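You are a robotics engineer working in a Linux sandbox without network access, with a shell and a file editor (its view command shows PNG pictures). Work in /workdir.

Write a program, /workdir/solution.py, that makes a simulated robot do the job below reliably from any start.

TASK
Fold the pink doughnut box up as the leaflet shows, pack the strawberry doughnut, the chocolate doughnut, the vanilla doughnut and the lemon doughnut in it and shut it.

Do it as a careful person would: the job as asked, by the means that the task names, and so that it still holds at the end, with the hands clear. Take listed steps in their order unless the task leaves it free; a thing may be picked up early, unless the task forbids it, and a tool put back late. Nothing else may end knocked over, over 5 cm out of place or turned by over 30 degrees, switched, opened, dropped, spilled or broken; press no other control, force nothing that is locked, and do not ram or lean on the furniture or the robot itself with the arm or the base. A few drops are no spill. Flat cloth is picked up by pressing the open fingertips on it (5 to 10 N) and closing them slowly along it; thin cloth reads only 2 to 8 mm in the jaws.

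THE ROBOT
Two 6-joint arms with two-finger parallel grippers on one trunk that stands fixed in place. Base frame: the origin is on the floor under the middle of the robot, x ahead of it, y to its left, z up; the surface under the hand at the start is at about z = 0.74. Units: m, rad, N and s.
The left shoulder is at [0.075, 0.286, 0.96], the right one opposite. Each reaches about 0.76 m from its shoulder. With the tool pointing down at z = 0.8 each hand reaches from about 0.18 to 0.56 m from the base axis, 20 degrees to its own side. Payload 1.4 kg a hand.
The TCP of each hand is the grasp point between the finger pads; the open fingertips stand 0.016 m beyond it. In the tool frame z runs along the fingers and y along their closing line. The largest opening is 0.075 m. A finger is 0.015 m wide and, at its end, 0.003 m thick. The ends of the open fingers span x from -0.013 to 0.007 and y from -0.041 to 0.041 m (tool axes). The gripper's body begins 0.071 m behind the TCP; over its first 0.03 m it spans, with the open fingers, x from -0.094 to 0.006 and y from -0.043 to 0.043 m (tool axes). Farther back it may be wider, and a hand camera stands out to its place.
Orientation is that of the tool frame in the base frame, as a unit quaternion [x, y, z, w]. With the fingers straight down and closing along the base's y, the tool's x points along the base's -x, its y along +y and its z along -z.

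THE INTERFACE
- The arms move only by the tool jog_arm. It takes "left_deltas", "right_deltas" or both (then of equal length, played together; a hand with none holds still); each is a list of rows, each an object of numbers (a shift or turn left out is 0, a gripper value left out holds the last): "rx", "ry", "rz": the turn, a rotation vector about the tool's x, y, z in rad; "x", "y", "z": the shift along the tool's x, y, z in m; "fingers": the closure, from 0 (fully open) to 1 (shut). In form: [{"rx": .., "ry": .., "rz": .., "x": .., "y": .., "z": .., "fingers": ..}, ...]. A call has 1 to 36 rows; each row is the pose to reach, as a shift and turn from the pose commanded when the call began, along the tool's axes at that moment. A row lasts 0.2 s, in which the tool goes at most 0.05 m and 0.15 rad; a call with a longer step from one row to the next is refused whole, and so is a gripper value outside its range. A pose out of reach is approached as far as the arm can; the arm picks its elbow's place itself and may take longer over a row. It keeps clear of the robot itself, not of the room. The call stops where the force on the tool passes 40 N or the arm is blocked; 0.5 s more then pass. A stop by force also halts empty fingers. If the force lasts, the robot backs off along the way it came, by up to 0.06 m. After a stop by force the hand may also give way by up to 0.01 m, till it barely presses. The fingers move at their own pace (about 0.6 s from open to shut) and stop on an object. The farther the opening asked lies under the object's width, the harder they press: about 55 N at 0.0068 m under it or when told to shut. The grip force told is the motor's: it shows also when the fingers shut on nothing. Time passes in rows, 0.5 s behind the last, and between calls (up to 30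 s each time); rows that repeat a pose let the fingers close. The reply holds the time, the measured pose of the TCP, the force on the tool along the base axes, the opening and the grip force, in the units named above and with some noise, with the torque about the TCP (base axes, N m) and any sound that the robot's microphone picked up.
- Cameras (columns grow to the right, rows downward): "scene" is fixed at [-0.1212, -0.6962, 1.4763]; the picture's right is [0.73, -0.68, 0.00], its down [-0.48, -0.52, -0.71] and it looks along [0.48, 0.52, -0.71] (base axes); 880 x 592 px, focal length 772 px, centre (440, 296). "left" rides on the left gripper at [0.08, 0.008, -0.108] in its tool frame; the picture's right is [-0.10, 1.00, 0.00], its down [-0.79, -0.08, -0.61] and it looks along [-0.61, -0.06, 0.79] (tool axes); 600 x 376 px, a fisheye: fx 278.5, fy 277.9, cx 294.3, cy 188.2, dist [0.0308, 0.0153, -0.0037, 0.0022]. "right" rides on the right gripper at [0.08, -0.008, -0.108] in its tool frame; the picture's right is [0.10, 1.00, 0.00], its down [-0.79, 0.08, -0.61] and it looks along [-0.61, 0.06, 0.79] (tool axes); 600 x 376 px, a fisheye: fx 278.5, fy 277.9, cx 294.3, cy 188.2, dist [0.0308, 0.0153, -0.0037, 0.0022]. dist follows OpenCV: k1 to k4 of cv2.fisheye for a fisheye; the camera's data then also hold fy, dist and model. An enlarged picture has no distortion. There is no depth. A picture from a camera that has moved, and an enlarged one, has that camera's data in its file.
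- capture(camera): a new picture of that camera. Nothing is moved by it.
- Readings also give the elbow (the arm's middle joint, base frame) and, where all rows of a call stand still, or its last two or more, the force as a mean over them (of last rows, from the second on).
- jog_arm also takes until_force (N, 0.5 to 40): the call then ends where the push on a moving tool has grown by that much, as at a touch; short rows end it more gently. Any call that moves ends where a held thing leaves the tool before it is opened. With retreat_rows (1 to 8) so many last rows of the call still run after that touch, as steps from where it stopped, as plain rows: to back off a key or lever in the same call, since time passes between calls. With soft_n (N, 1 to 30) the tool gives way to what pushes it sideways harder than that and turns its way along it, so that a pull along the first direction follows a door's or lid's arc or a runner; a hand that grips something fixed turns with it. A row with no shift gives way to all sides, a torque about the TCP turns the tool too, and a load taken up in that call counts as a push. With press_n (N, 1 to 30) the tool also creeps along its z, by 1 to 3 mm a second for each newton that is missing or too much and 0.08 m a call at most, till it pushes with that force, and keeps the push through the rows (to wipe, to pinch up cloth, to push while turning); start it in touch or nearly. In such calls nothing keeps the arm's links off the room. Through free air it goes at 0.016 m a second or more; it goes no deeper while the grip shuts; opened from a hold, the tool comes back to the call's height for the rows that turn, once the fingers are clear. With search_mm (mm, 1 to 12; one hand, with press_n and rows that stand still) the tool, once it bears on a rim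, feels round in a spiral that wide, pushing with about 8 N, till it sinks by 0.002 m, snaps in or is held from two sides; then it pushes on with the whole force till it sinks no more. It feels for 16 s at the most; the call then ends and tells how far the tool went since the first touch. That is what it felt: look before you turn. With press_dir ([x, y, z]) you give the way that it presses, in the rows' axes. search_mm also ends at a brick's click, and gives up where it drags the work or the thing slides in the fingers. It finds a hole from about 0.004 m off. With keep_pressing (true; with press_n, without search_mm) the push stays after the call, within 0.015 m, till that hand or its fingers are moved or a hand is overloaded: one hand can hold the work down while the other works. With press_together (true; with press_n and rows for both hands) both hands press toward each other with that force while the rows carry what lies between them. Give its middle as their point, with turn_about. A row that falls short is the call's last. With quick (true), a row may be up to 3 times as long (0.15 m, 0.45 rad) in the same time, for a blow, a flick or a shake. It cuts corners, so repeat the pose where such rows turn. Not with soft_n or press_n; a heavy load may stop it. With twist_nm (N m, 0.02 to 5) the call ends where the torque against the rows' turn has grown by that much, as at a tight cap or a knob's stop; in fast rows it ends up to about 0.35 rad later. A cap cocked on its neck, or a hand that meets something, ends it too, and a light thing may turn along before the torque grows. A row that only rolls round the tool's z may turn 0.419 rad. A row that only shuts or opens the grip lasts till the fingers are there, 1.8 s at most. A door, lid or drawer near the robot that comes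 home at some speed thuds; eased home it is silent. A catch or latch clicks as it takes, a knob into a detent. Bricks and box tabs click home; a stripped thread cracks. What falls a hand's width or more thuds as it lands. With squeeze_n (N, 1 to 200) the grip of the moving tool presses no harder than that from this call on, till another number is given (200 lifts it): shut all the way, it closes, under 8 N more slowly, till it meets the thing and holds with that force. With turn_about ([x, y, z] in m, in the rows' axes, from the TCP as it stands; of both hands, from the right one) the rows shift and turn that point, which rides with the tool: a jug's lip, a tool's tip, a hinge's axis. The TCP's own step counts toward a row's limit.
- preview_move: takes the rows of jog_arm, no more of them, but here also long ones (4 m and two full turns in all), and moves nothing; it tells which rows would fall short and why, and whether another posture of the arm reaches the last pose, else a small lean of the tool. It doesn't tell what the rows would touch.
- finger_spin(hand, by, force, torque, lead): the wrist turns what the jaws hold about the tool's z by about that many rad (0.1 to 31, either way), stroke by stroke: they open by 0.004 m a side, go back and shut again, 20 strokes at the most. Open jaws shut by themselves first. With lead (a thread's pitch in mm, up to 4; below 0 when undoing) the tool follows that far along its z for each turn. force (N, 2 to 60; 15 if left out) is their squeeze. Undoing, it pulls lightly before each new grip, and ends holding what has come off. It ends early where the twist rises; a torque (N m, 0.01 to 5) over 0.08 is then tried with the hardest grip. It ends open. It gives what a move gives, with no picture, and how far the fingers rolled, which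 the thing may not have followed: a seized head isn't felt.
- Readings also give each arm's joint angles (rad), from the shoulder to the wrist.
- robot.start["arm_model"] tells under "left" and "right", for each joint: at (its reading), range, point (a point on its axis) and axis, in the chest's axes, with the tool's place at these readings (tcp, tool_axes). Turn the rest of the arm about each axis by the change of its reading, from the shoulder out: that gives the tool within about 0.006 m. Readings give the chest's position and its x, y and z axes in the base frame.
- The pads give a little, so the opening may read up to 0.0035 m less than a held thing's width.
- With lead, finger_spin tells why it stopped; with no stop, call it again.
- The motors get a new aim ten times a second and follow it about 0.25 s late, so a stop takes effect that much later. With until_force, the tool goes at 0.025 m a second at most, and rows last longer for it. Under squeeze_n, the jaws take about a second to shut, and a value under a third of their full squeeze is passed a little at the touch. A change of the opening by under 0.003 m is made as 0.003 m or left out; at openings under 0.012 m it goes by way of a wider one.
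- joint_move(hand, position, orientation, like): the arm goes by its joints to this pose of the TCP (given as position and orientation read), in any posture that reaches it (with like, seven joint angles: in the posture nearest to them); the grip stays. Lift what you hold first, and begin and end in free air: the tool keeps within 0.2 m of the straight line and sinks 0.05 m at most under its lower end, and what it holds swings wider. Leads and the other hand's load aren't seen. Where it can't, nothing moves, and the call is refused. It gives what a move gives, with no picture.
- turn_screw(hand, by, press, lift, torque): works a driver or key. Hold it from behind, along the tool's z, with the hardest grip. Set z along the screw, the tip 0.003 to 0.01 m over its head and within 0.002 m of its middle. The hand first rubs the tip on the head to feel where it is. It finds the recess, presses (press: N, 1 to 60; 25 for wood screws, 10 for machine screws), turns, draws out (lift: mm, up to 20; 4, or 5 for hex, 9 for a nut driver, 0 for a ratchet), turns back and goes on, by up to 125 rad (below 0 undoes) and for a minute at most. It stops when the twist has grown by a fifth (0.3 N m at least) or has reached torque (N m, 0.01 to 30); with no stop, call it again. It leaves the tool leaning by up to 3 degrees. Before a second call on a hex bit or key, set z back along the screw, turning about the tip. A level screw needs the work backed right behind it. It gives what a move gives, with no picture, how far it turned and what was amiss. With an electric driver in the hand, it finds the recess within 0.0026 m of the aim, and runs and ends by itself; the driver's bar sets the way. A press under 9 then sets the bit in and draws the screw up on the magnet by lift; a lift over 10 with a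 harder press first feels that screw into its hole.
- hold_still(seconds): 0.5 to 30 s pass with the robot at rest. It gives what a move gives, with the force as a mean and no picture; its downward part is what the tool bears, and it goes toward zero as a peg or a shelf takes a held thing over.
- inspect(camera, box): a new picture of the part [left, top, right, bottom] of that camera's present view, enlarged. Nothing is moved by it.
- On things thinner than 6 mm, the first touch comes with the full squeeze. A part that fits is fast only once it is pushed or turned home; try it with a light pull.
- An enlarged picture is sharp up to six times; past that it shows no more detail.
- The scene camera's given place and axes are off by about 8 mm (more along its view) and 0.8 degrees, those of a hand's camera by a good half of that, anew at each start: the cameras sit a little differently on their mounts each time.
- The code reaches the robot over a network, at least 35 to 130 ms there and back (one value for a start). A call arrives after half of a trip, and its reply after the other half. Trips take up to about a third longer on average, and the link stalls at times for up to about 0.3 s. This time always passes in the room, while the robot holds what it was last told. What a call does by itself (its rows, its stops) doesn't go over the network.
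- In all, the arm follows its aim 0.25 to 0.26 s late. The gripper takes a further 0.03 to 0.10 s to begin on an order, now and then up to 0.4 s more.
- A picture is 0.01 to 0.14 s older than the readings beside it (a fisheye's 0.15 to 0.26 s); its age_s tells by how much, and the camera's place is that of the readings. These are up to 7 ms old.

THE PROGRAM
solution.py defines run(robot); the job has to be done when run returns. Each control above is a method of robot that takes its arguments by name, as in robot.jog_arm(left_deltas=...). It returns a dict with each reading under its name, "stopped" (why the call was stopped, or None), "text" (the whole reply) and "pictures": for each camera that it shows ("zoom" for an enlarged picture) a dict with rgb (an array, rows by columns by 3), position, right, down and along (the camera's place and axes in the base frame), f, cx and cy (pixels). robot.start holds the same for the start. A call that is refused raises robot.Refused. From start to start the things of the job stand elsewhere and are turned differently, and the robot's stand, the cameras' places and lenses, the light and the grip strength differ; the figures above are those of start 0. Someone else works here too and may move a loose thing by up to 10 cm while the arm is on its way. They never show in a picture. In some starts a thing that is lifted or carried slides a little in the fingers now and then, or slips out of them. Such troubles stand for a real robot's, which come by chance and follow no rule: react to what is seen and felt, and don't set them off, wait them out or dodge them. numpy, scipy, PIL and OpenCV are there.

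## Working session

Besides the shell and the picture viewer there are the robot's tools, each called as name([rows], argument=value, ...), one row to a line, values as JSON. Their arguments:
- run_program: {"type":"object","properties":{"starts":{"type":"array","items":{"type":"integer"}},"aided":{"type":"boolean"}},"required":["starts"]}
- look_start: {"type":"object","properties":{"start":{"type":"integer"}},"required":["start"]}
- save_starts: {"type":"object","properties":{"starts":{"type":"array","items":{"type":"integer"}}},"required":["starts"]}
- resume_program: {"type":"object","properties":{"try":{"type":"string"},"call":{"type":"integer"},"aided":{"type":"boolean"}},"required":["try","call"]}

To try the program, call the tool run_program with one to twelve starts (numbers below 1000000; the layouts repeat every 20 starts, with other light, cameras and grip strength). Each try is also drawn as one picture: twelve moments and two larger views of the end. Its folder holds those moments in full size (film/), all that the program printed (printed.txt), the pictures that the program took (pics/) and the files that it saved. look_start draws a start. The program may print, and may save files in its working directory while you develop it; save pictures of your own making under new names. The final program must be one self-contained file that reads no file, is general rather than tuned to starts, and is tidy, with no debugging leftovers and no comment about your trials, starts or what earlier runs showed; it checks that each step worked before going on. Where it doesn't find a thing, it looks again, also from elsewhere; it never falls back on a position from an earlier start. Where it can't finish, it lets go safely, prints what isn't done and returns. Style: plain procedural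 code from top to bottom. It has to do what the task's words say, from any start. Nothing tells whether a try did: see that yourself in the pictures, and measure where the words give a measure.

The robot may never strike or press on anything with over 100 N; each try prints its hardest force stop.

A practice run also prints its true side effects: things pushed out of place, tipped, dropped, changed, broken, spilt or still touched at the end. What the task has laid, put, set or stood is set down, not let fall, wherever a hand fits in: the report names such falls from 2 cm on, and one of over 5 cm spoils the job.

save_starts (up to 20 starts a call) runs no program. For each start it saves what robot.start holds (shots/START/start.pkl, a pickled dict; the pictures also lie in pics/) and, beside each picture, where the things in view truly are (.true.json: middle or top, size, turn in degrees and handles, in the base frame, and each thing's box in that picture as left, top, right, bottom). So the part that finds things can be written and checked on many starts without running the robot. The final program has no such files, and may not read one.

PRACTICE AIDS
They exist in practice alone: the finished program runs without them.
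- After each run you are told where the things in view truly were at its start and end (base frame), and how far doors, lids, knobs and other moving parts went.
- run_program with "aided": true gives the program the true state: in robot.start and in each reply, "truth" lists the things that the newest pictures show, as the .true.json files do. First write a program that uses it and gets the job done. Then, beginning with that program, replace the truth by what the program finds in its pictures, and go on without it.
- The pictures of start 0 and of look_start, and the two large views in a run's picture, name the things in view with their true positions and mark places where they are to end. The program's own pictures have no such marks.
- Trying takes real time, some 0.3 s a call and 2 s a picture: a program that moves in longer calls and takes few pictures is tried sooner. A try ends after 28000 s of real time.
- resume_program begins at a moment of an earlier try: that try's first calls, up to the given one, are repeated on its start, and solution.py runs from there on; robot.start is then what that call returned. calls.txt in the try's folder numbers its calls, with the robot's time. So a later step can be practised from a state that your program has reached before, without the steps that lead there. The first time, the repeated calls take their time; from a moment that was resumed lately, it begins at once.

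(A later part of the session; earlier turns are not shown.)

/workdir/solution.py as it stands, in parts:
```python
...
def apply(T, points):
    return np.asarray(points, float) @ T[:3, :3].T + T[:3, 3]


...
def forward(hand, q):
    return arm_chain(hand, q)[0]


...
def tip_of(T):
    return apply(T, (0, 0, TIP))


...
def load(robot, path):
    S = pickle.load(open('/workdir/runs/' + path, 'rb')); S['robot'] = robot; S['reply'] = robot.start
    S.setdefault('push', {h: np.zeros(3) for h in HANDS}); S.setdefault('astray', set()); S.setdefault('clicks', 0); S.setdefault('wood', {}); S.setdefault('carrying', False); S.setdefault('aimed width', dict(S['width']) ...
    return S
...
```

```bash
cd /workdir && cat src/e_move.py src/e_start.py src/b_box.py
```

```text
# ---------------------------------------------------------------- moving

OPEN, PINCH = 0.075, 0.001


def tool_pose(point, fingers, front, spot=(0.0, 0.0, TIP)):
    """The tool frame with this spot of it at the point, its z along `fingers` and its x toward `front`."""
    z = unit(fingers)
    y = unit(np.cross(z, front))
    R = np.column_stack([np.cross(y, z), y, z])
    return frame(R, np.asarray(point) - R @ spot)


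def friction(load):
    """How far the aim has to lead each joint to move it."""
    return np.array([4, 5, 5, 12, 13, 10]) / 1000 + np.array([0, 1.8, 2.6, 2, 0, 0]) * np.abs(load) / 1000


def aims_for(S, hand, poses, pushes=None):
    """The joint aims that lead the soft arm along these true frames, with these pushes."""
    bias, scale = S["drag"][hand]
    way, before, aims = S["way"][hand], true_joints(S, hand), []
    for k, T in enumerate(poses):
        q = joints_for(hand, T)
        way = np.clip(way + (q - before) / 0.003, -1, 1)
        before = q
        S["push"][hand] = np.zeros(3) if pushes is None else pushes[k]
        torques = push_torques(hand, q, S["push"][hand])
        load = weight_torques(hand, q) - torques
        aims.append(q - joint_errors(arm_errors(S, hand), load, 0.01 * way) + bias
                    + 0.9 * way * scale * friction(load) + torques / STIFFNESS)
    S["way"][hand] = way
    return aims


def short_steps(S, aims):
    """The rows of joint aims, with more between them where a step is too long: (number of the row, aims)."""
    steps, last = [], {hand: S["aim"][hand] for hand in aims}
    for k in range(max(len(rows) for rows in aims.values())):
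        goal = {hand: np.clip(rows[min(k, len(rows) - 1)], JOINT_LOW, JOINT_HIGH) for hand, rows in aims.items()}
        moves = [untwist(inverse(forward(hand, last[hand])) @ forward(hand, goal[hand])) for hand in aims]
        parts = int(max(max(np.linalg.norm(v[:3]) / 0.042, np.linalg.norm(v[3:]) / 0.135) for v in moves)) + 1
        steps += [(k, {hand: last[hand] + (goal[hand] - last[hand]) * (i + 1) / parts for hand in aims})
                  for i in range(parts)]
        last = goal
    return steps


def jog(S, steps, widths, **options):
    """One call of jog_arm with these steps."""
    deltas = {}
    for hand in steps[0][1]:
        back = inverse(forward(hand, S["aim"][hand]))
        rows = deltas[hand + "_deltas"] = []
        for k, goal in steps:
            rows.append(dict(zip(("x", "y", "z", "rx", "ry", "rz"), untwist(back @ forward(hand, goal[hand])).tolist())))
            if hand in widths:
                S["aimed width"][hand] = widths[hand][min(k, len(widths[hand]) - 1)]
                rows[-1]["fingers"] = float(np.clip(1 - S["aimed width"][hand] / OPEN, 0, 1))
        S["aim"][hand] = steps[-1][1][hand]
    reply = S["robot"].jog_arm(**deltas, **options)
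    note_readings(S, reply)
    S["clicks"] += str(reply.get("heard")).count("click")
    return reply


def play(S, aims, widths=None, **options):
    """Send joint aims and openings row by row; goes on after a grip on card has lost its touch, but after no other stop."""
    widths = {hand: np.ravel(values) for hand, values in (widths or {}).items()}
    steps = short_steps(S, aims)
    while steps:
        reply = jog(S, steps[:36], widths, **options)
        if not reply["stopped"] and "out of reach" not in reply["text"]:
            steps = steps[36:]
            continue
        wanted, lost = dict(S["aim"]), HANDS if reply["stopped"] else list(steps[0][1])
        S["astray"].update(lost)
        S["aim"].update({hand: S["q"][hand].copy() for hand in lost})
        slip = re.search(r"row (\d+).*left the tool", str(reply["stopped"]))
        if not slip or S["carrying"]:
            for hand in lost:
                S["way"][hand], S["push"][hand] = np.zeros(6), np.zeros(3)
            return False
        steps = steps[min(int(slip[1]), len(steps)) - 1:]
        rest = short_steps(S, {hand: [goal.get(hand, wanted[hand]) for _, goal in steps] for hand in HANDS})
        steps = [(steps[k][0], goal) for k, goal in rest]
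    return True


def wait(S, seconds):
    note_readings(S, S["robot"].hold_still(seconds=seconds))


def between(A, B, count):
    """Frames from A, left out, to B; the fingertip goes straight."""
    spin = untwist(inverse(A) @ B)[3:]
    a, b = tip_of(A), tip_of(B)
    poses = []
    for share in np.arange(1, count + 1) / count:
        R = A[:3, :3] @ cv2.Rodrigues(spin * share)[0]
        poses.append(frame(R, a + share * (b - a) - TIP * R[:, 2]))
    return poses


def follow(S, hand, poses, width=None, pushes=None, rest=1, **options):
    aims = aims_for(S, hand, poses, pushes)
    return play(S, {hand: aims + aims[-1:] * rest}, None if width is None else {hand: width}, **options)


def lead(S, hand, poses, widths, most=16):
    """Go from frame to frame against unknown forces: after each, the push grows by what the soft arm gave way."""
    push = S["push"][hand][:3]
    for T, width in zip(poses, np.broadcast_to(widths, len(poses))):
        if not follow(S, hand, [T], width, [push], rest=0):
            return False
        J = np.array([push_torques(hand, S["q"][hand], e) for e in np.eye(3)])
        give = J / STIFFNESS @ J.T + 0.0007 * np.eye(3)
        push = push + 0.6 * np.linalg.solve(give, tip_of(T) - tip_of(true_tool(S, hand)))
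        push = push * min(1.0, most / np.linalg.norm(push))
    return True


def glide(S, hand, T, width=None, speed=0.08, rest=2):
    """Go straight to a true frame."""
    now = true_tool(S, hand)
    v = untwist(inverse(now) @ T)
    count = int(max(np.linalg.norm(v[:3]) / (0.2 * speed), np.linalg.norm(v[3:]) / 0.1)) + 1
    return follow(S, hand, between(now, T, count), width, rest=rest)


def arc(hand, A, B):
    """Frames from A, left out, to B, on the way that the joints take evenly."""
    a, b = joints_for(hand, A), joints_for(hand, B)
    v = untwist(inverse(A) @ B)
    count = int(max(np.linalg.norm(v[:3]) / 0.035, np.linalg.norm(v[3:]) / 0.12, np.abs(b - a).max() / 0.12)) + 1
    return [forward(hand, a + (b - a) * (k + 1) / count) for k in range(count)]


def raised(T, height):
    """The frame lifted till its fingertips are this high over the table."""
    return shifted(T, max(0.0, TABLE + height - tip_of(T)[2]) * UP)


def travel(S, hand, T, width=None, height=0.09):
    """Go up to this height, across, and down to a true frame; tells whether the hand got there."""
    for _ in range(2):
        if hand in S["astray"]:
            withdraw(S, hand)
        now = true_tool(S, hand)
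        up, over = raised(now, height), raised(T, height)
        rise, fall = (int(np.linalg.norm(B[:3, 3] - A[:3, 3]) / 0.025 + 0.9) for A, B in ((now, up), (over, T)))
        across = [raised(F, height) for F in arc(hand, up, over)]
        poses = between(now, up, rise) + across + between(over, T, fall + 1)
        widths = width if width is None or not rise else [S["aimed width"][hand]] * rise + [width]
        if follow(S, hand, poses, widths, rest=2) and np.linalg.norm(tip_of(true_tool(S, hand)) - tip_of(T)) < 0.012:
            learn_friction(S, hand)
            return True
        print('travel missed by', 1000 * (tip_of(true_tool(S, hand)) - tip_of(T)), S['reply']['text'][:200])  #dev
        S["astray"].add(hand)
    return False


def learn_friction(S, hand):
    """Fit the friction to how far the joints lag behind their aims after a free move."""
    q, way = S["q"][hand], S["way"][hand]
    bias, scale = S["drag"][hand]
    size = friction(weight_torques(hand, q))
    miss = (S["aim"][hand] - q - bias - way * scale * size) * (np.abs(way) > 0.99)
    S["drag"][hand] = np.array([bias + 0.15 * miss, np.clip(scale + 0.15 * miss * way / size, 0.4, 2.0)])


def settle(S, hand, T, within=0.0012, tries=3):
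    """Correct the aim, in free air, till the fingertip is where this frame has it."""
    for _ in range(tries):
        if np.linalg.norm(tip_of(true_tool(S, hand)) - tip_of(T)) < within:
            return True
        q, lead = S["q"][hand], S["aim"][hand] - S["q"][hand]
        miss = joints_for(hand, T) - true_joints(S, hand)
        bias, scale = S["drag"][hand]
        way = np.sign(miss)
        needed = bias + 0.9 * way * scale * friction(weight_torques(hand, q))
        aim = q + miss + way * np.maximum(way * lead, way * needed)
        moves = np.abs(miss) > 0.0015
        S["way"][hand] = np.where(moves, way, S["way"][hand])
        play(S, {hand: [np.where(moves, aim, S["aim"][hand])] * 2})
    return False


def find_aim(S, hand):
    """After a stop, in free air: make the arm's aim a known one again."""
    reply = S["reply"]
    try:
        note_readings(S, S["robot"].joint_move(hand=hand, position=list(reply[hand + "_position"]),
                                               orientation=list(reply[hand + "_orientation"]),
                                               like=list(reply[hand + "_joint angles"])))
        S["aim"][hand] = backward(hand, tool_read(reply, hand))[0]
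    except S["robot"].Refused:
        step = np.array([0.02, -0.06, -0.05, 0.04, 0.04, 0.04])
        for _ in range(2):
            home, lags = S["aim"][hand].copy(), []
            for aim in (home + step, home):
                play(S, {hand: [aim] * 3})
                lags.append(S["q"][hand] - aim)
            S["aim"][hand] = home + np.mean(lags, axis=0) + S["drag"][hand][0]
    S["way"][hand] = np.zeros(6)
    S["astray"].discard(hand)


def withdraw(S, hand, width=None, distance=0.06):
    """Ease off, draw the fingers back along themselves, and find the aim again if a stop lost it."""
    T = true_tool(S, hand)
    back = unit(UP - T[:3, 2])
    poses = [T] + [shifted(T, share * distance * back) for share in (0.05, 0.2, 0.5, 1.0)]
    follow(S, hand, poses, width, pushes=[0.4 * S["push"][hand]] + [np.zeros(3)] * 4)
    if hand in S["astray"]:
        find_aim(S, hand)


# ---------------------------------------------------------------- getting to know the place

def find_blank(S):
    """Find the flat blank with any camera, then tie the other cameras to it."""
    pictures = S["robot"].start["pictures"]
    for first in ("right", "scene", "left"):
        x, P = S["x"].copy(), S["P"].copy()
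        for k, (value, doubt) in enumerate(zip(search_box(S, first, pictures[first], 0.22, 0.8), (0.02, 0.02, 0.08))):
            expect(S, BOX_AT + k, value, doubt)
        if share_found(fit_box(S, first, pictures[first], 28), least=150) > 0.7:
            for camera in [camera for camera in pictures if camera != first]:
                look(S, camera, picture=pictures[camera], reach=40)
            return True
        S["x"], S["P"] = x, P
    return False


def park(S, hand, height=0.2):
    """Put a hand aside, high over its own part of the table."""
    point = (0.34, 0.24, TABLE + 0.24) if hand == "left" else (0.34, -0.44, TABLE + 0.27)
    return travel(S, hand, tool_pose(point, -UP, (-1, 0, 0)), height=height)


def view_pose(hand, point):
    """A frame from which the hand's camera looks down on a point of the table, or None."""
    for lean, ahead in product((0, 15, 30, 42), (-0.035, 0.0, 0.035, -0.08)):
        fingers = leaning(lean, (0, ARM_BASE[hand][1] - point[1] + 1e-6))
        T = tool_pose((point[0] + ahead, point[1], TABLE + 0.17), fingers, (-1, 0, 0))
        if at_ease(hand, T):
            return T
    return None


def look_down(S, hand, point, height=0.17):
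    """Bring the open hand over a point of the table and take a picture; None if it can't get there."""
    T = view_pose(hand, point)
    return take(S, hand) if T is not None and travel(S, hand, T, OPEN, height) else None


def find_tray(S):
    """Note the tray's corners, from the start's pictures or else from above."""
    for camera in ("left", "scene"):
        S["tray"] = see_tray(S, camera, S["robot"].start["pictures"][camera])
        if S["tray"] is not None:
            return True
    for point in ((0.35, 0.15), (0.45, 0.2), (0.33, 0.3), (0.42, 0.05)):
        picture = look_down(S, "left", point)
        S["tray"] = picture and see_tray(S, "left", picture)
        if S["tray"] is not None:
            return True
    return False


def calibrate_arm(S, hand, middle):
    """Learn an arm's errors from pictures of the blank, taken in various postures around a point of the table."""
    s = 1 if hand == "left" else -1
    views = (((0, 60, 140), 20, (0, 1), (-1, 0)), ((-30, 60, 100), 30, (-1, 1), (0, 1)),
             ((20, 40, 90), 30, (0.3, 1), (0.7, 1)), ((-40, 40, 85), 25, (-1, 0.5), (-1, -0.2)))
    for k, ((x, y, z), lean, toward, front) in enumerate(views):
        T = tool_pose(np.r_[middle, TABLE] + np.array([x, s * y, z]) / 1000,
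                      leaning(lean, (toward[0], s * toward[1])), (front[0], s * front[1], 0))
        if at_ease(hand, T) and travel(S, hand, T, OPEN if k < 3 else 0.0):
            seen = look(S, hand, reach=28)
            if k % 2:
                seen = fit_fingertips(S, hand)
            compare(S, 'cal %s %d %s' % (hand, k, seen))  #dev


def get_ready(S):
    """Find the blank and the tray, and learn the right arm's errors."""
    if not (find_blank(S) and find_tray(S) and park(S, "left")):
        return False
    calibrate_arm(S, "right", np.clip(S["x"][BOX_AT:BOX_AT + 2], (0.33, -0.32), (0.42, -0.12)))
    return True


# ---------------------------------------------------------------- the blank
# Box frame: origin on the table under the floor's middle, y to the front wall, x to the far side.

CARD = 0.003


def make_panels():
    """Each panel: its parent, a point on its crease, the way out from the crease, its flat outline."""
    def mirrored(half):
        return half + [(-x, y) for x, y in half[::-1]]

    table = {
        "floor": (None, (0, 0), (0, 1), mirrored([(91.5, -96.5), (91.5, 96.5)])),
        "front": ("floor", (0, 96.5), (0, 1), mirrored([(90.5, 96.5), (92.3, 101), (92.3, 144.6)])),
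        "top": ("front", (0, 144.6), (0, 1), mirrored([(88.3, 144.6), (88.3, 151.3)])),
        "inner": ("top", (0, 151.3), (0, 1), mirrored([(88.4, 151.3), (85.4, 196.2)])),
        "back": ("floor", (0, -96.5), (0, -1), mirrored([(90.8, -144.5), (90.8, -96.5)])),
        "lid": ("back", (0, -144.5), (0, -1), mirrored([(87.3, -326.6), (87.3, -144.5)])),
        "flap": ("lid", (0, -326.6), (0, -1), mirrored([(70.5, -365.8), (81.8, -326.6)])),
    }
    for name, s in (("near", -1), ("far", 1)):
        for part, parent, point, way, outline in (
                ("side", "floor", (91.5, 0), (1, 0), [(91.5, -93.1), (138.9, -93.1), (138.9, 93.1), (91.5, 93.1)]),
                ("front ear", name + " side", (116, 93.1), (0, 1),
                 [(94.4, 93.1), (137, 93.1), (137, 132.5), (127.1, 152.1), (94.4, 152.1)]),
                ("back ear", name + " side", (116, -93.1), (0, -1),
                 [(94.4, -147.7), (127.2, -147.7), (137, -128), (137, -93.1), (94.4, -93.1)]),
                ("wing", "lid", (87.3, -235), (1, 0),
                 [(87.3, -319.3), (126.6, -303.7), (126.6, -193.5), (118.6, -178), (111.1, -166.2), (102.9, -157.4),
                  (94.4, -151.5), (87.3, -150.2)])):
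            table[name + " " + part] = (parent, (s * point[0], point[1]), (s * way[0], way[1]),
                                        [(s * x, y) for x, y in outline][::s])
    return {name: {"parent": parent, "point": np.r_[np.array(point) / 1000, CARD / 2], "way": np.r_[way, 0.0],
                   "axis": np.cross(np.r_[way, 0.0], UP), "outline": np.array(outline, float) / 1000}
            for name, (parent, point, way, outline) in table.items()}


PANELS = make_panels()
TABS = [np.array([(s * 67.6, 196.2), (s * 65.9, 199.1), (s * 34.5, 199.1), (s * 32.8, 196.2)][::s]) / 1000
        for s in (-1, 1)]
PIECES = [(name, panel["outline"]) for name, panel in PANELS.items()] + [("inner", tab) for tab in TABS]
SLOTS = [np.array([(s * 31.9, 87.8), (s * 68.5, 87.8), (s * 68.5, 92), (s * 31.9, 92)][::s]) / 1000 for s in (-1, 1)]


def panel_frames(angles):
    """For each panel the motion from its flat place to its folded one, in the box frame."""
    frames = {"floor": np.eye(4)}
    for name, panel in PANELS.items():
        if panel["parent"]:
            frames[name] = frames[panel["parent"]] @ swing(panel["point"], panel["axis"], angles.get(name, 0.0))
    return frames
```

resume_program(try="061_start0", call=381, aided=true)

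```text
start 0: the program ran to its end; ended at 1189 s after 297 calls; force stops 1, the hardest at 40 N; side effects: none; picture: runs/062_start0/film.png
truly, at the start (base frame, m): pink doughnut box middle [0.413, -0.238, 0.741], turned -176.0 degrees; strawberry doughnut middle [0.336, 0.124, 0.755], turned -171.0 degrees; pink doughnut box inside top [0.413, -0.24, 0.743], turned -176.0 degrees; chocolate doughnut middle [0.35, 0.04, 0.755], turned -101.0 degrees; vanilla doughnut middle [0.421, 0.138, 0.754], turned -31.0 degrees; lemon doughnut middle [0.434, 0.054, 0.755], turned 39.0 degrees; pink doughnut box right front ear middle [0.289, -0.124, 0.741], turned to -0.0 degrees (shut 90.0, open 0.0); pink doughnut box right side middle [0.298, -0.247, 0.741], turned to 0.0 degrees (shut 90.0, open 0.0); pink doughnut box front wall middle [0.404, -0.118, 0.741], turned to -0.0 degrees (shut 90.0, open 0.0); pink doughnut box wall top middle [0.402, -0.09, 0.741], turned to 0.0 degrees (shut 90.0, open 0.0); doughnut tray middle [0.385, 0.089, 0.745], turned -81.0 degrees; pink doughnut box inner wall middle [0.4, -0.064, 0.741], turned to 0.0 degrees (shut 90.0, open 0.0); pink doughnut box left front ear middle [0.519, -0.108, 0.741], turned to -0.0 degrees (shut 90.0, open 0.0); pink doughnut box right back ear middle [0.307, -0.366, 0.741], turned to 0.0 degrees (shut 90.0, open 0.0); pink doughnut box left side middle [0.528, -0.23, 0.741], turned to 0.0 degrees (shut 90.0, open 0.0); pink doughnut box back wall middle [0.422, -0.359, 0.741], turned to 0.0 degrees (shut 90.0, open 0.0)
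truly, at the end (base frame, m): pink doughnut box middle [0.343, -0.141, 0.741], turned 179.0 degrees; strawberry doughnut middle [0.302, -0.186, 0.754], turned -156.0 degrees; pink doughnut box inside top [0.343, -0.142, 0.743], turned 179.0 degrees; chocolate doughnut middle [0.306, -0.11, 0.754], turned -73.0 degrees; vanilla doughnut middle [0.381, -0.188, 0.753], turned -64.0 degrees; lemon doughnut middle [0.384, -0.11, 0.754], turned 6.0 degrees; pink doughnut box wall top middle [0.345, -0.047, 0.79], turned to 74.1 degrees (shut 90.0, open 0.0); pink doughnut box right side middle [0.251, -0.139, 0.766], turned to 88.7 degrees (shut 90.0, open 0.0); pink doughnut box right front ear middle [0.282, -0.046, 0.766], turned to 89.6 degrees (shut 90.0, open 0.0); pink doughnut box inner wall middle [0.345, -0.051, 0.768], turned to 104.7 degrees (shut 90.0, open 0.0); pink doughnut box front wall middle [0.345, -0.044, 0.766], turned to 89.7 degrees (shut 90.0, open 0.0); pink doughnut box right back ear middle [0.276, -0.233, 0.766], turned to 90.0 degrees (shut 90.0, open 0.0); pink doughnut box left side middle [0.435, -0.142, 0.766], turned to 88.7 degrees (shut 90.0, open 0.0); pink doughnut box back wall middle [0.341, -0.255, 0.758], turned to 43.3 degrees (shut 90.0, open 0.0); pink doughnut box right lid wing middle [0.254, -0.272, 0.871], turned to 89.0 degrees (shut 90.0, open 0.0); pink doughnut box lid flap middle [0.34, -0.293, 0.961], turned to 79.0 degrees (shut 90.0, open 0.0)
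truly, parts that move: pink doughnut box right front ear turns from 90 (shut) to 0 (open) degrees: -0 at the start, -0 to 90 on the way, 89.6 at the end; pink doughnut box right side turns from 90 (shut) to 0 (open) degrees: 0 at the start, 0 to 88.8 on the way, 88.7 at the end; pink doughnut box front wall turns from 90 (shut) to 0 (open) degrees: -0 at the start, -0 to 90.5 on the way, 89.7 at the end; pink doughnut box wall top turns from 90 (shut) to 0 (open) degrees: 0 at the start, 0 to 79.6 on the way, 74.1 at the end; pink doughnut box inner wall turns from 90 (shut) to 0 (open) degrees: 0 at the start, 0 to 104.7 on the way, 104.7 at the end; pink doughnut box left front ear turns from 90 (shut) to 0 (open) degrees: -0 at the start, -0 to 90 on the way, 90 at the end; pink doughnut box right back ear turns from 90 (shut) to 0 (open) degrees: 0 at the start, 0 to 90 on the way, 90 at the end; pink doughnut box left side turns from 90 (shut) to 0 (open) degrees: 0 at the start, 0 to 88.8 on the way, 88.7 at the end
 32/34 top 86/74 inner 91/105 [ 354.1 -134.4] 0.7 ([0.343, -0.141], -1.0)
TEXT ["left  can: row 5 (row 5: the arm would meet the robot's body; short by 0.011 m and 0.0 rad)"]
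1053 down w 45.4 2.2 tip [ 1.3 -1.6 34.4] stra [-7.5 -7.3 41. ] 3
1064 left w 61.2 0.0 tip [ 6.6 -2.7 69.9] stra [  1.2 -11.2  15. ] 2
survey [[391.0, -183.0]] [[356.0, 49.0], [441.0, 64.0], [345.0, 128.0]]
plan 1 [345.3 127.9] 0.0106 left [ 20. 149. 163.]
1083 gripped w 44.8 2.3 tip [-1.7  1.4  7.3] stra [-4.8 -9.1 15. ] 2
1088 over box near 0.90 back 46/43 lid 32/34 top 86/74 inner 91/105 [ 353.1 -135.6] 0.5 ([0.343, -0.141], -1.0)
TEXT ["left  can: row 5 (row 5: the arm would meet the robot's body; short by 0.008 m and 0.0 rad)"]
1090 down w 44.8 2.7 tip [ 3.7  0.1 31.7] stra [-6.3 -8.2 39. ] 3
1101 left w 60.8 0.1 tip [ 7.5 -3.8 69.5] stra [  1.2 -11.   15. ] 2
survey [[392.0, -183.0]] [[356.0, 49.0], [440.0, 63.0], [344.0, 129.0]]
plan 1 [344.5 129.3] 0.0106 left [ 20. 149. 163.]
1119 gripped w 42.1 4.4 tip [-0.5  0.1  8.3] stra [-4.8 -8.1 15. ] 2
1124 over box near 0.91 back 46/43 lid 32/34 top 85/74 inner 91/105 [ 354.  -134.9] 0.6 ([0.343, -0.141], -1.0)
1128 down w 42.1 4.9 tip [ 4.2 -3.5  7.8] stra [-6.3 -9.8 14. ] 2
1132 left w 61.0 0.1 tip [ 7.8 -1.7 66.5] stra [-5.3 -8.1 14. ] 2
survey [[393.0, -182.0], [315.0, -180.0]] [[356.0, 48.0], [440.0, 63.0]]
plan 2 [440.3  62.9] 0.0104 left [ 26. 148. 115.]
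1149 gripped w 46.1 2.6 tip [-0.8 -0.2  8.6] lemo [ -5.2 -10.6  15. ] 2
1152 over box near 0.96 top 86/74 inner 91/105 back 46/43 [ 354.5 -134.9] 0.7 ([0.343, -0.141], -1.0)
1156 down w 46.1 2.8 tip [ 2.9 -6.2  9. ] lemo [ -5.8 -14.9  14. ] 2
1160 left w 61.0 0.0 tip [ 4.9 -5.5 68.6] lemo [ -5.9 -13.7  14. ] 2
survey [[394.0, -182.0], [316.0, -180.0], [396.0, -104.0]] [[355.0, 49.0]]
plan 3 [355.2  49.5] 0.0117 left [  0. 140. 167.]
1176 gripped w 45.1 2.9 tip [-4.5  4.2  5.1] choc [-5.3 -7.7 15. ] 2
1180 over box near 0.95 top 86/74 inner 91/105 back 46/43 [ 354.4 -134.2] 0.5 ([0.343, -0.141], -1.0)
1184 down w 45.1 2.8 tip [-0.4  0.1  5.3] choc [-3.2 -7.5 14. ] 1
1188 left w 61.0 0.1 tip [ 1.9  0.3 68.4] choc [-2.9 -7.2 14. ] 2
1188 STEP 7 False [88.7, 88.7, 90.0, 89.6, 89.6, '?', 89.7, 74.1, 104.7, 43.3, '?', 89.0, '?', '?'] [-11.4  -6.8] 0
ALERTS ['741 stopped in row 13 (right hand): the force on the tool passed its limit', '832 short', '868 short', '905 short', '943 short', '981 short', '1017 short', '1053 short', '1090 short']
6:ok@417/771s/cpu1 7:FAILED@678/1189s/cpu27
```

```bash
cd /workdir && cut -c1-200 runs/062_start0/printed.txt | head -60
```

```text
729 lid back  near 0.95 219/227 inner 91/104 top 87/76 lid 24/25 [ 355.8 -133.3] 0.5 ([0.343, -0.142], -1.0)
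734 behind near 0.95 219/227 inner 91/104 top 87/76 [ 357.7 -131.5] -0.7 ([0.343, -0.142], -1.0)
736 tipped [89.7, '?', 25.0, 80.0] [-14.7 -10.5] 0
741 under [90.0, 22.0, 45.4, 80.2] [-14.7  -9.5] 0 stopped in row 13 (right hand): the force on the tool passed its limit at 40 N (the readings are from after the stop); the commanded pose is now the 
[  -8.6 -180.5   85.8]
746 level [90.5, 39.4, 35.1, '?'] [-14.7  -9.5] 0
[   3.7 -130.6   22.7]
756 up [90.5, 90.5, 21.4, '?'] [-14.7  -8.5] 0
[  2.9 -96.9  35.6] [ 0.7  7.5 -3.5]
761 rest [90.5, '?', 34.6, '?'] [-14.7  -8.5] 0
767 lid back back near 0.93 184/187 215/219 inner 91/105 top 86/76 [ 357.  -132.3] 0.6 ([0.343, -0.14], -1.0)
770 STEP 6 True [88.7, 88.7, '?', '?', 89.6, '?', 89.7, 74.2, 104.7, '?', 34.6, 89.0, '?', 79.0] [-14.   -8.7] 0
survey [] [[425.0, 149.0], [356.0, 51.0], [341.0, 135.0], [440.0, 66.0]]
plan 0 [424.8 148.8] 0.0118 left [ 26. 157. 125.]
795 gripped w 42.6 3.4 tip [-0.6  0.2  7.2] vani [ -1.6 -10.4  14. ] 1
800 over box near 0.97 back 47/44 lid 31/35 top 86/74 inner 91/105 [ 353.8 -135.9] 0.7 ([0.343, -0.141], -1.0)
803 down w 42.6 3.6 tip [ 2.  -7.2  7.9] vani [ -7.7 -16.2  13. ] 1
807 left w 60.6 0.0 tip [ 5.8 -5.9 66.9] vani [ -5.  -16.3  13. ] 1
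survey [[393.0, -181.0]] [[355.0, 50.0], [341.0, 135.0], [439.0, 65.0]]
plan 1 [340.6 134.9] 0.0106 left [ 20. 150. 163.]
825 gripped w 40.5 2.1 tip [-1.6 -0.2  7.7] stra [ -2.5 -10.3  15. ] 2
830 over box near 0.90 back 47/44 lid 32/35 top 86/74 inner 91/105 [ 353.6 -134.9] 0.6 ([0.343, -0.141], -1.0)
TEXT ["left  can: row 5 (row 5: the arm would meet the robot's body; short by 0.008 m and 0.0 rad)"]
832 down w 41.0 6.6 tip [ 4.2 -3.5 32.4] stra [ -4.9 -10.8  38. ] 3
843 left w 61.0 0.0 tip [ 6.8 -2.8 70.2] stra [  4.1 -12.6  15. ] 2
survey [[393.0, -182.0]] [[356.0, 50.0], [440.0, 65.0], [342.0, 133.0]]
plan 1 [342.1 133.4] 0.0106 left [ 20. 149. 163.]
861 gripped w 44.8 2.3 tip [-1.1 -0.6  7.1] stra [-4.  -9.3 15. ] 2
866 over box near 0.92 back 46/43 lid 32/34 top 86/74 inner 91/105 [ 354.  -134.8] 0.6 ([0.343, -0.141], -1.0)
TEXT ["left  can: row 4 (row 4: the arm would meet the robot's body; short by 0.009 m and 0.0 rad)"]
868 down w 44.8 2.2 tip [ 1.7 -1.1 31.7] stra [-8.3 -7.9 38. ] 4
879 left w 60.8 0.0 tip [ 6.3 -3.6 69.7] stra [  1.4 -11.   15. ] 2
survey [[393.0, -183.0]] [[355.0, 49.0], [440.0, 64.0], [342.0, 130.0]]
plan 1 [342.  130.5] 0.0106 left [ 20. 149. 163.]
897 gripped w 44.7 3.0 tip [0.5 1.3 7.2] stra [-3.  -8.5 15. ] 2
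902 over box near 0.91 back 46/43 lid 32/34 top 86/74 inner 91/105 [ 354.7 -134.8] 0.8 ([0.343, -0.141], -1.0)
TEXT ["left  can: row 5 (row 5: the arm would meet the robot's body; short by 0.009 m and 0.0 rad)"]
905 down w 44.7 3.1 tip [ 2.9 -3.4 33.5] stra [-7.2 -9.8 40. ] 3
916 left w 60.8 0.1 tip [ 7.1 -3.8 69.6] stra [  1.4 -11.4  15. ] 2
survey [[393.0, -183.0]] [[356.0, 51.0], [441.0, 66.0], [345.0, 135.0]]
plan 1 [344.5 134.7] 0.0106 left [ 20. 150. 163.]
936 gripped w 41.4 5.4 tip [-2.9 -0.8  6.4] stra [ -5. -10.  15.] 2
941 over box near 0.91 back 46/43 lid 32/34 top 86/74 inner 91/105 [ 354.4 -134.4] 0.6 ([0.343, -0.141], -1.0)
TEXT ["left  can: row 4 (row 4: the arm would meet the robot's body; short by 0.003 m and 0.0 rad)"]
943 down w 41.4 5.6 tip [ 2.3 -1.2 33.8] stra [-5.8 -8.4 42. ] 3
954 left w 60.5 0.0 tip [ 6.5 -3.5 69.1] stra [  2.8 -12.7  15. ] 2
survey [[394.0, -182.0]] [[356.0, 49.0], [440.0, 65.0], [343.0, 131.0]]
plan 1 [343.3 130.5] 0.0105 left [ 20. 149. 163.]
973 gripped w 44.8 2.9 tip [-0.4 -1.3  6.7] stra [-3.6 -9.7 15. ] 2
978 over box near 0.91 back 46/43 lid 32/34 top 86/74 inner 91/105 [ 354.  -134.6] 0.6 ([0.343, -0.141], -1.0)
TEXT ["left  can: row 4 (row 4: the arm would meet the robot's body; short by 0.009 m and 0.0 rad)"]
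981 down w 44.8 2.9 tip [ 2.8 -1.1 32.6] stra [-6.3 -8.1 40. ] 4
991 left w 60.8 0.1 tip [ 6.9 -2.9 70.2] stra [  1.8 -11.5  15. ] 2
survey [[394.0, -182.0]] [[355.0, 49.0], [440.0, 64.0], [343.0, 128.0]]
plan 1 [342.8 128.3] 0.0105 left [ 20. 149. 163.]
1010 gripped w 44.7 2.5 tip [-0.9  0.7  6.7] stra [-4.6 -8.5 15. ] 2
1014 over box near 0.90 back 46/43 lid 32/34 top 86/74 inner 91/105 [ 353.5 -134.7] 0.6 ([0.343, -0.141], -1.0)
TEXT ["left  can: row 5 (row 5: the arm would meet the robot's body; short by 0.009 m and 0.0 rad)"]
1017 down w 44.7 1.9 tip [ 2.3 -0.7 33.7] stra [-6.8 -7.  41. ] 3
1028 left w 60.8 0.0 tip [ 7.8 -4.3 70.1] stra [  1.7 -11.4  15. ] 2
```

View /workdir/runs/062_start0/film.png

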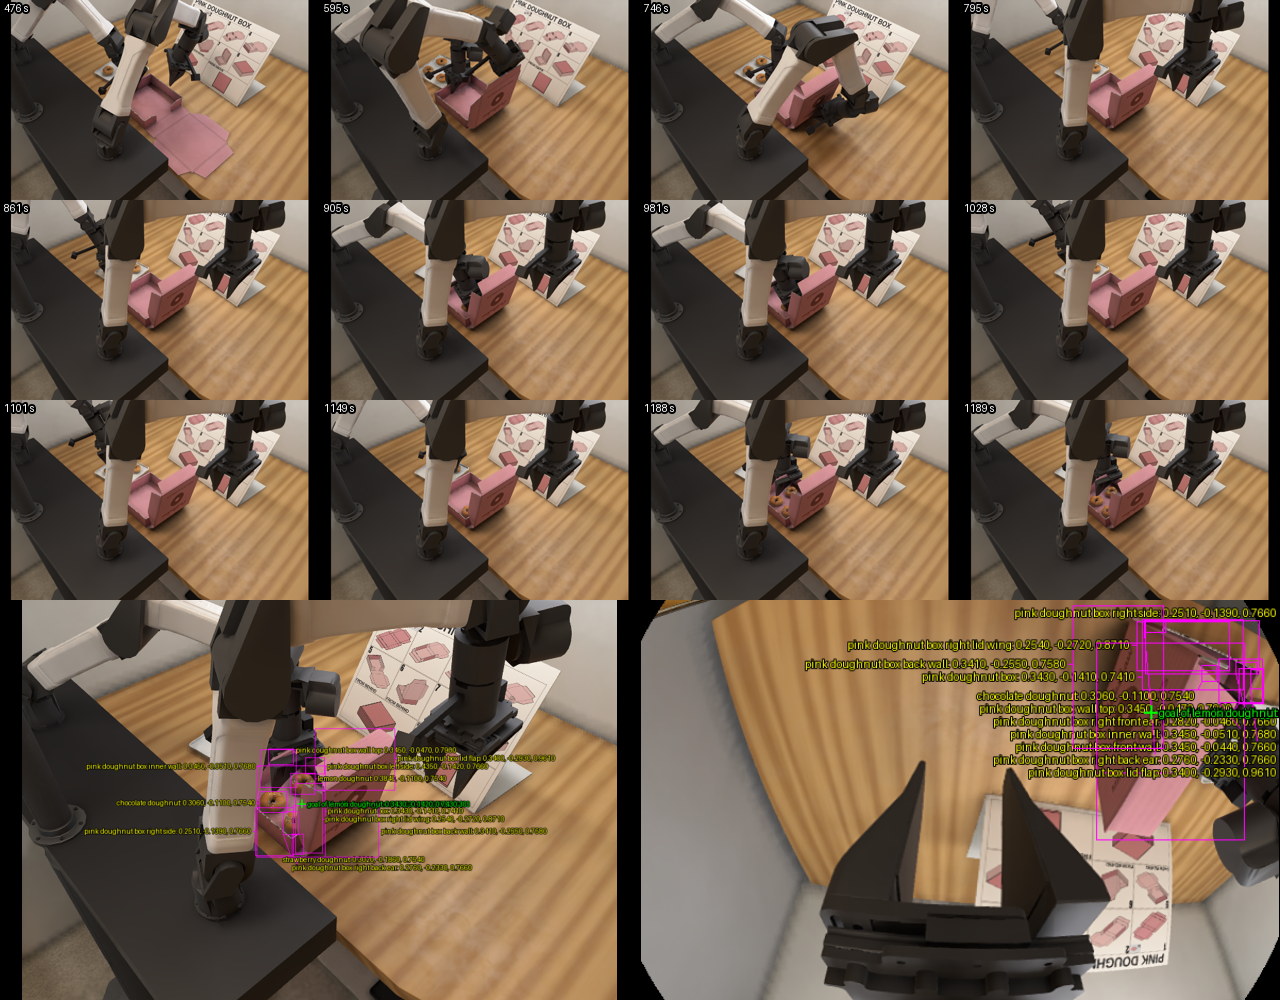

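```bash
cd /workdir && cat src/a_kin.py
```

```text
import re
from itertools import product

import cv2
import numpy as np
from scipy.optimize import lsq_linear
from scipy.spatial.transform import Rotation

HANDS = ("left", "right")
TABLE = 0.74
UP = np.array([0.0, 0.0, 1.0])


# ---------------------------------------------------------------- frames

def unit(v):
    v = np.asarray(v, float)
    return v / np.linalg.norm(v)


def turn(axis, angle):
    return cv2.Rodrigues(unit(axis) * angle)[0]


def frame(R=np.eye(3), p=(0, 0, 0)):
    T = np.eye(4)
    T[:3, :3], T[:3, 3] = R, p
    return T


def shifted(T, shift):
    return frame(p=shift) @ T


def inverse(T):
    return frame(T[:3, :3].T, -T[:3, :3].T @ T[:3, 3])


def apply(T, points):
    return np.asarray(points, float) @ T[:3, :3].T + T[:3, 3]


def twist(v):
    """The frame of a small motion: shift v[:3] and rotation vector v[3:]."""
    return frame(cv2.Rodrigues(np.array(v[3:], float))[0], v[:3])


def untwist(T):
    return np.r_[T[:3, 3], Rotation.from_matrix(T[:3, :3]).as_rotvec()]


def swing(point, axis, angle):
    """The motion that turns about a line."""
    R = turn(axis, angle)
    return frame(R, np.asarray(point) - R @ point)


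def on_table(x, y, yaw):
    return frame(turn(UP, yaw), (x, y, TABLE))


# ---------------------------------------------------------------- the arms' kinematics

ARM_BASE = {"left": np.array([0.06, 0.3, 0.96]), "right": np.array([0.06, -0.3, 0.96])}
SHOULDER, UPPER_ARM, WRIST = 0.02, 0.264, 0.074
FOREARM, FOREARM_BEND = np.hypot(0.245, 0.06), np.arctan2(0.06, 0.245)
WRIST_TO_TCP = np.array([0.044, 0.0, 0.1663])
JOINT_LOW = np.array([-2.5, -1.52, 0.5, -1.52, -1.52, -2.04])
JOINT_HIGH = np.array([2.5, 2.04, 3.04, 1.52, 1.52, 2.04])
TIP = 0.016
STAND_CORNER = np.array([0.15, 0.893])


def joints_read(reply, hand):
    """The six joint angles, counted alike for both arms."""
    q = reply[hand + "_joint angles"]
    s = 1.0 if hand == "left" else -1.0
    return np.array([-s * q[0], q[1], q[3], q[4], s * (q[5] - np.pi / 2), s * q[6]])


def arm_chain(hand, q):
    """The tool's frame, and a point on each joint's axis with that axis."""
    out = np.array([np.cos(q[0]), np.sin(q[0]), 0.0])
    side = np.array([-out[1], out[0], 0.0])
    lean = (q[1], q[1] + q[2] - FOREARM_BEND, q[1] + q[2] + q[3])
    points = [ARM_BASE[hand], ARM_BASE[hand] + SHOULDER * out]
    for length, angle in zip((UPPER_ARM, FOREARM, WRIST), lean):
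        points.append(points[-1] + length * (np.sin(angle) * out + np.cos(angle) * UP))
    link = np.sin(lean[2]) * out + np.cos(lean[2]) * UP
    across = np.cross(link, side)
    z = np.cos(q[4]) * link + np.sin(q[4]) * side
    y = np.cos(q[4]) * side - np.sin(q[4]) * link
    x = -np.cos(q[5]) * across - np.sin(q[5]) * y
    R = np.column_stack([x, np.cross(z, x), z])
    axes = np.array([UP, side, side, side, across, -z])
    return frame(R, points[-1] + R @ WRIST_TO_TCP), np.array(points + points[-1:]), axes


def forward(hand, q):
    return arm_chain(hand, q)[0]


def backward(hand, T):
    """The joint angles of a tool frame, and the room left to the nearest limit (below 0: out of reach)."""
    R = T[:3, :3]
    w = T[:3, 3] - R @ WRIST_TO_TCP - ARM_BASE[hand]
    q1 = np.arctan2(w[1], w[0])
    out = np.array([np.cos(q1), np.sin(q1), 0.0])
    side = np.array([-out[1], out[0], 0.0])
    q5 = np.arcsin(np.clip(R[:, 2] @ side, -1, 1))
    lean = np.arctan2(R[:, 2] @ out, R[2, 2]) % (2 * np.pi)
    link = np.sin(lean) * out + np.cos(lean) * UP
    y = np.cos(q5) * side - np.sin(q5) * link
    across = -np.cos(lean) * out + np.sin(lean) * UP
    q6 = np.arctan2(-R[:, 0] @ y, -R[:, 0] @ across)
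    r, h = (w - WRIST * link) @ out - SHOULDER, w[2] - WRIST * link[2]
    cosine = (r * r + h * h - UPPER_ARM ** 2 - FOREARM ** 2) / (2 * UPPER_ARM * FOREARM)
    bend = np.arccos(np.clip(cosine, -1, 1))
    q2 = np.arctan2(r, h) - np.arctan2(FOREARM * np.sin(bend), UPPER_ARM + FOREARM * np.cos(bend))
    q3 = bend + FOREARM_BEND
    q = np.array([q1, q2, q3, lean - q2 - q3, q5, q6])
    return q, room_at(q) - 3.0 * max(0.0, cosine - 1)


def room_at(q):
    """How far these joint angles are from the nearest limit."""
    return min(np.min(q - JOINT_LOW), np.min(JOINT_HIGH - q))


def tip_of(T):
    return apply(T, (0, 0, TIP))


def distance_to_link(points, a, b):
    share = np.clip((points - a) @ (b - a) / np.sum((b - a) ** 2), 0, 1)
    return np.linalg.norm(points - a - np.outer(share, b - a), axis=1)


def at_ease(hand, T):
    """Whether the arm reaches a frame with room to spare, the hand clear of its upper arm, its foot and the stand."""
    q, room = backward(hand, T)
    if room < 0.07:
        return False
    joints = arm_chain(hand, q)[1]
    points = apply(T, [(0.08, 0, -0.108), *product((-0.094, 0.006), (-0.043, 0.043), (-0.071, -0.1))])
    camera = np.arange(len(points)) == 0
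    return bool(np.all(distance_to_link(points, joints[1], joints[2]) > 0.092)
                and np.all(distance_to_link(points, joints[0] - 0.1 * UP, joints[0]) > 0.092 + 0.023 * camera)
                and np.all(np.linalg.norm(np.maximum(points[:, ::2] - STAND_CORNER, 0), axis=1) > 0.03 + 0.01 * camera))


def limbs(hand, q):
    """Balls that cover an arm, its hand and its camera: their middles and radii."""
    T, joints, _ = arm_chain(hand, q)
    line = np.r_[joints[1:5], apply(T, [(-0.044, 0, -0.09)])]
    middles = [np.linspace(a, b, 6) for a, b in zip(line, line[1:])] + [apply(T, [(0.08, 0, -0.11)])]
    return np.concatenate(middles), np.r_[np.repeat((0.066, 0.056, 0.042, 0.04), 6), 0.026]


def arms_apart(left, right):
    """Whether the arms keep clear of each other with their tools at these frames."""
    (a, ra), (b, rb) = limbs("left", backward("left", left)[0]), limbs("right", backward("right", right)[0])
    return np.min(np.linalg.norm(a[:, None] - b, axis=2) - ra[:, None] - rb) > 0.012


def joints_for(hand, T, margin=0.05):
    """Joint angles that put the fingertips where this frame has them, turned as near to it as the limits allow."""
    q, room = backward(hand, T)
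    if room >= margin:
        return q
    low, high = JOINT_LOW + margin, JOINT_HIGH - margin
    q = np.clip(q, low, high)
    for _ in range(8):
        F, points, axes = arm_chain(hand, q)
        J = np.c_[np.cross(axes, tip_of(F) - points), 0.02 * axes].T
        miss = np.r_[tip_of(T) - tip_of(F), 0.02 * untwist(T @ inverse(F))[3:]]
        q = q + lsq_linear(J, miss, (np.maximum(low - q, -0.3), np.minimum(high - q, 0.3)), method="bvls").x
    return q
```

```bash
cd /workdir && cat > a.py <<'E'
from solution import *
L = pickle.load(open('runs/062_start0/log.pkl','rb'))
np.set_printoptions(precision=1, suppress=True, linewidth=200)
for e in L:
    t = e['reply']['time']
    if 734 < t < 744:
        r = e['reply']; print('%.1f'%t, r['right_wrist_force'], r['right_torque'], r['left_wrist_force'], np.degrees(e['q']['right']), 1000*(e['aim']['right']-e['q']['right']))
    if 829<t<833 or 1123<t<1129 or 1178<t<1185:
        r = e['reply']; T = forward('left', e['aim']['left']); F = forward('left', e['q']['left'])
        print('%.1f'%t, 'aim cam', 1000*apply(T,(0.08,0.008,-0.108)), 'read cam', 1000*apply(F,(0.08,0.008,-0.108)), 'tip aim', 1000*tip_of(T), np.degrees(e['q']['left']), 1000*e['x'][:6])
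E
python3 a.py; grep -n "" runs/062_start0/calls.txt | sed -n 383,400p | cut -c1-160; cat src/c_model.py
```

```text
734.1 [0.5, -0.5, 1.2] [-0.02, 0.07, -0.01] [-1.4, 3.0, 8.8] [-48.8  35.4  90.8  65.2  34.7  16. ] [ 1.5 19.5  8.4 -8.8 17.   9. ]
736.5 [0.0, 0.5, 1.1] [0.0, 0.06, 0.0] [3.6, -4.0, 10.4] [-48.8  35.4  90.9  65.1  34.8  16. ] [ 1.7 19.   7.9 -7.2 16.2  9. ]
737.6 [2.4, -4.0, -0.3] [0.0, 0.05, 0.01] [2.5, -3.9, 9.3] [-48.7  34.3  92.6  64.4  35.1  15.6] [  3.4 -31.2  18.  -16.7  14.2 -13. ]
740.8 [0.0, -0.9, -1.6] [0.03, -0.07, 0.02] [-0.3, 2.3, 2.3] [-24.9  32.2 107.7  57.9  38.6  20.3] [  67.1  211.6   95.3 -371.7  154.1  -27.6]
742.1 [0.3, -0.6, 0.8] [0.03, 0.06, 0.04] [-1.2, 1.4, 0.3] [-20.   43.3 114.3  38.4  44.   17.6] [  9.6  46.5   6.3 -73.3  64.7 -21.3]
742.9 [1.8, -3.4, -1.4] [-0.01, 0.04, 0.04] [-0.8, 2.3, 0.9] [-18.9  43.4 114.6  35.4  45.3  16.4] [  9.5   3.8   9.6 -28.9  48.  -13.8]
743.8 [0.8, -2.5, -3.8] [-0.09, -0.05, 0.03] [-1.1, 1.0, 0.9] [-18.5  40.5 114.9  36.2  45.4  15.8] [  9.7  -3.8  10.4  -4.8  58.  -16.3]
829.6 aim cam [ 187.6 -145.8  898.1] read cam [ 188.  -145.5  906. ] tip aim [ 298.2 -189.   810.1] [-65.7  63.   41.6  60.1  14.2  46.1] [ 31.5  11.5 -11.8   3.2   0.1 -20.4]
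830.7 aim cam [ 187.8 -147.1  913.4] read cam [ 187.7 -145.7  906.9] tip aim [ 300.2 -193.4  829.4] [-65.7  63.   41.5  60.4  14.3  46.4] [ 31.4  10.4 -11.7   3.1  -0.1 -20. ]
832.5 aim cam [ 189.3 -142.6  827.5] read cam [ 188.  -146.2  868.3] tip aim [ 300.2 -184.1  739.2] [-65.6  64.6  47.1  53.3  14.4  46.5] [ 31.4  10.4 -11.7   3.1  -0.1 -20. ]
1124.1 aim cam [ 187.9 -145.6  898.1] read cam [ 188.1 -143.8  905.7] tip aim [ 298.5 -188.7  810.1] [-65.6  62.2  43.2  59.2  14.4  45.9] [ 31.1   6.1 -10.6   4.3  -0.2 -18.5]
1125.2 aim cam [ 188.7 -144.5  898.1] read cam [ 188.2 -143.6  906. ] tip aim [ 299.5 -187.3  810.2] [-65.6  62.2  43.2  59.3  14.4  45.9] [ 31.1   5.7 -10.5   4.4  -0.2 -18.5]
1127.8 aim cam [ 192.6 -141.5  828. ] read cam [ 190.7 -144.8  842.8] tip aim [ 303.8 -183.   739.9] [-65.4  65.9  50.5  48.3  14.5  46.1] [ 31.1   5.7 -10.5   4.4  -0.2 -18.5]
1180.3 aim cam [221.  -88.  932.9] read cam [222.5 -86.  940.5] tip aim [ 297.5 -113.9  809.1] [-56.4  62.6  42.9  73.7  -0.1  42.5] [ 31.1   4.6 -10.    4.8  -0.2 -19. ]
1181.6 aim cam [218.9 -86.8 947.5] read cam [220.4 -84.9 939.8] tip aim [ 299.2 -116.7  827.1] [-56.5  61.8  44.7  73.1  -0.   43. ] [ 31.1   5.1 -10.8   4.5  -0.2 -19.2]
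1184.0 aim cam [217.6 -84.7 861.5] read cam [220.4 -86.  874.7] tip aim [ 294.3 -109.3  737.6] [-56.5  65.3  52.6  61.2  -0.   43.2] [ 31.1   5.1 -10.8   4.5  -0.2 -19.2]
383:383 727.4 s jog_arm
384:384 729.2 s jog_arm
385:385 729.3 s capture
386:386 734.1 s jog_arm
387:387 734.2 s capture
388:388 736.5 s jog_arm
389:389 736.6 s capture
390:390 737.6 s jog_arm
391:391 740.8 s jog_arm
392:392 740.9 s capture
393:393 742.1 s jog_arm
394:394 742.9 s jog_arm
395:395 743.8 s jog_arm
396:396 746.0 s jog_arm
397:397 746.0 s capture
398:398 746.8 s jog_arm
399:399 747.6 s jog_arm
400:400 748.4 s jog_arm


# ---------------------------------------------------------------- what is known of the arms, cameras and box
# One estimate with its covariance holds each arm's errors, the cameras' mounts, the box's place and its creases.

CREASES = [name for name in PANELS if name != "floor"]
ARM_AT = {"left": 0, "right": 30}
SCENE_AT, BOX_AT, CREASE_AT = 60, 66, 69
# For each joint: zero error, camera mount, sag under load, play under load, play against the motor.
ARM_GUESS = np.r_[np.zeros(12), 0, 1.5, 0.3, 6, 5, 5, 0, 0, 0, 2, 1.5, 3, -3, -1.2, 0, -0.5, -1, -1] / 1000
ARM_DOUBT = np.r_[10, 30, 30, 40, 40, 40, 3, 3, 5, 8, 8, 8, 0.1, 1, 1.5, 4, 6, 6,
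                  0.1, 0.1, 0.1, 1.5, 1.5, 3, 1.5, 0.7, 0.7, 0.7, 1, 1] / 1000
STIFFNESS = np.array([80.0, 80.0, 80.0, 40.0, 10.0, 10.0])


def camera_frame(picture):
    U, _, V = np.linalg.svd(np.column_stack([picture["right"], picture["down"], picture["along"]]))
    return frame(U @ V, picture["position"])


def tool_read(reply, hand):
    return frame(Rotation.from_quat(reply[hand + "_orientation"]).as_matrix(), reply[hand + "_position"])


def new_state(robot):
    start = robot.start
    guess = np.r_[ARM_GUESS, ARM_GUESS, np.zeros(6), 0.36, -0.18, 0.0, np.zeros(len(CREASES))]
    doubt = np.r_[ARM_DOUBT, ARM_DOUBT, 0.007, 0.007, 0.012, [0.012] * 3, 0.1, 0.1, 0.5, [0.002] * len(CREASES)]
    S = {"robot": robot, "x": guess, "P": np.diag(doubt ** 2),
         "q": {}, "aim": {}, "width": {}, "mount": {}, "drag": {}, "way": {}, "push": {}, "astray": set(),
         "clicks": 0, "carrying": False, "wood": {}}
    note_readings(S, start)
    S["aimed width"] = dict(S["width"])
    for hand in HANDS:
        S["aim"][hand] = S["q"][hand].copy()
        S["mount"][hand] = inverse(tool_read(start, hand)) @ camera_frame(start["pictures"][hand])
        S["drag"][hand] = np.array([np.zeros(6), np.ones(6)])
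        S["way"][hand], S["push"][hand] = np.zeros(6), np.zeros(3)
    return S


def note_readings(S, reply):
    S["reply"] = reply
    for hand in HANDS:
        q = joints_read(reply, hand)
        T, points, axes = arm_chain(hand, q)
        J = np.c_[np.cross(axes, T[:3, 3] - points) / 0.0002, axes / 0.0015].T
        miss = np.r_[(reply[hand + "_position"] - T[:3, 3]) / 0.0002,
                     untwist(tool_read(reply, hand) @ inverse(T))[3:] / 0.0015]
        S["q"][hand] = q + np.linalg.solve(J.T @ J + np.eye(6) / 0.0015 ** 2, J.T @ miss)
        S["width"][hand] = reply[hand + "_grip_width"]


def push_torques(hand, q, push):
    """The torques about the joints of a push: a force at the fingertips' middle, and maybe a torque."""
    T, points, axes = arm_chain(hand, q)
    torque = push[3:] if len(push) > 3 else 0.0
    return np.sum(axes * (np.cross(tip_of(T) - points, push[:3]) + torque), axis=1)


def weight_torques(hand, q):
    T, points, axes = arm_chain(hand, q)
    centres = np.array([(points[1] + points[2]) / 2, (points[2] + points[3]) / 2, 0.3 * points[3] + 0.7 * points[4],
                        apply(T, (-0.044, 0, -0.16)), apply(T, (-0.04, 0, -0.085))])
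    weights = 9.81 * np.array([1.2, 1.0, 0.45, 0.4, 0.55])
    arms = np.einsum("jk,jlk->jl", axes, np.cross(centres[None] - points[:, None], -UP))
    return np.sum(arms * weights * (np.arange(2, 7)[None] > np.arange(6)[:, None]), axis=1)


def joint_errors(errors, load, lead):
    """How far the links lie from the motors' readings, under this load and with the aim leading by so much."""
    return (errors[:6] + errors[12:18] * load + errors[18:24] * np.tanh(load / 0.05)
            + errors[24:30] * np.tanh(lead / 0.005))


def arm_errors(S, hand):
    return S["x"][ARM_AT[hand]:ARM_AT[hand] + 30]


def load_and_lead(S, hand):
    """The torques on the joints, and how far the aims lead beyond what the hand's push takes."""
    q = S["q"][hand]
    torques = push_torques(hand, q, S["push"][hand])
    return weight_torques(hand, q) - torques, S["aim"][hand] - q - torques / STIFFNESS


def true_joints(S, hand):
    return S["q"][hand] + joint_errors(arm_errors(S, hand), *load_and_lead(S, hand))


def true_tool(S, hand):
    return forward(hand, true_joints(S, hand))


def box_frame(S):
    return on_table(*S["x"][BOX_AT:BOX_AT + 3])


def crease_angles(S):
    return dict(zip(CREASES, S["x"][CREASE_AT:]))


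def expect(S, index, value, doubt):
    """Replace what is known of one number by a guess."""
    S["x"][index] = value
    S["P"][index, :] = S["P"][:, index] = 0.0
    S["P"][index, index] = doubt ** 2


def expect_crease(S, name, degrees, doubt):
    expect(S, CREASE_AT + CREASES.index(name), np.radians(degrees), np.radians(doubt))


def box_may_have_moved(S, shift):
    for k, doubt in enumerate((shift, shift, 6 * shift)):
        S["P"][BOX_AT + k, BOX_AT + k] += doubt ** 2


def crease_frame(S, name, degrees=0.0):
    """The frame of a panel when folded so far: origin on its crease, x out along it, z off its inner face."""
    panel = PANELS[name]
    flat = frame(np.column_stack([panel["way"], -panel["axis"], UP]), panel["point"])
    return box_frame(S) @ panel_frames(crease_angles(S))[panel["parent"]] @ flat @ folded(degrees)


def folded(degrees):
    return frame(turn((0, -1, 0), np.radians(degrees)))


def degrees_of(S, name):
    return np.degrees(crease_angles(S)[name])
```

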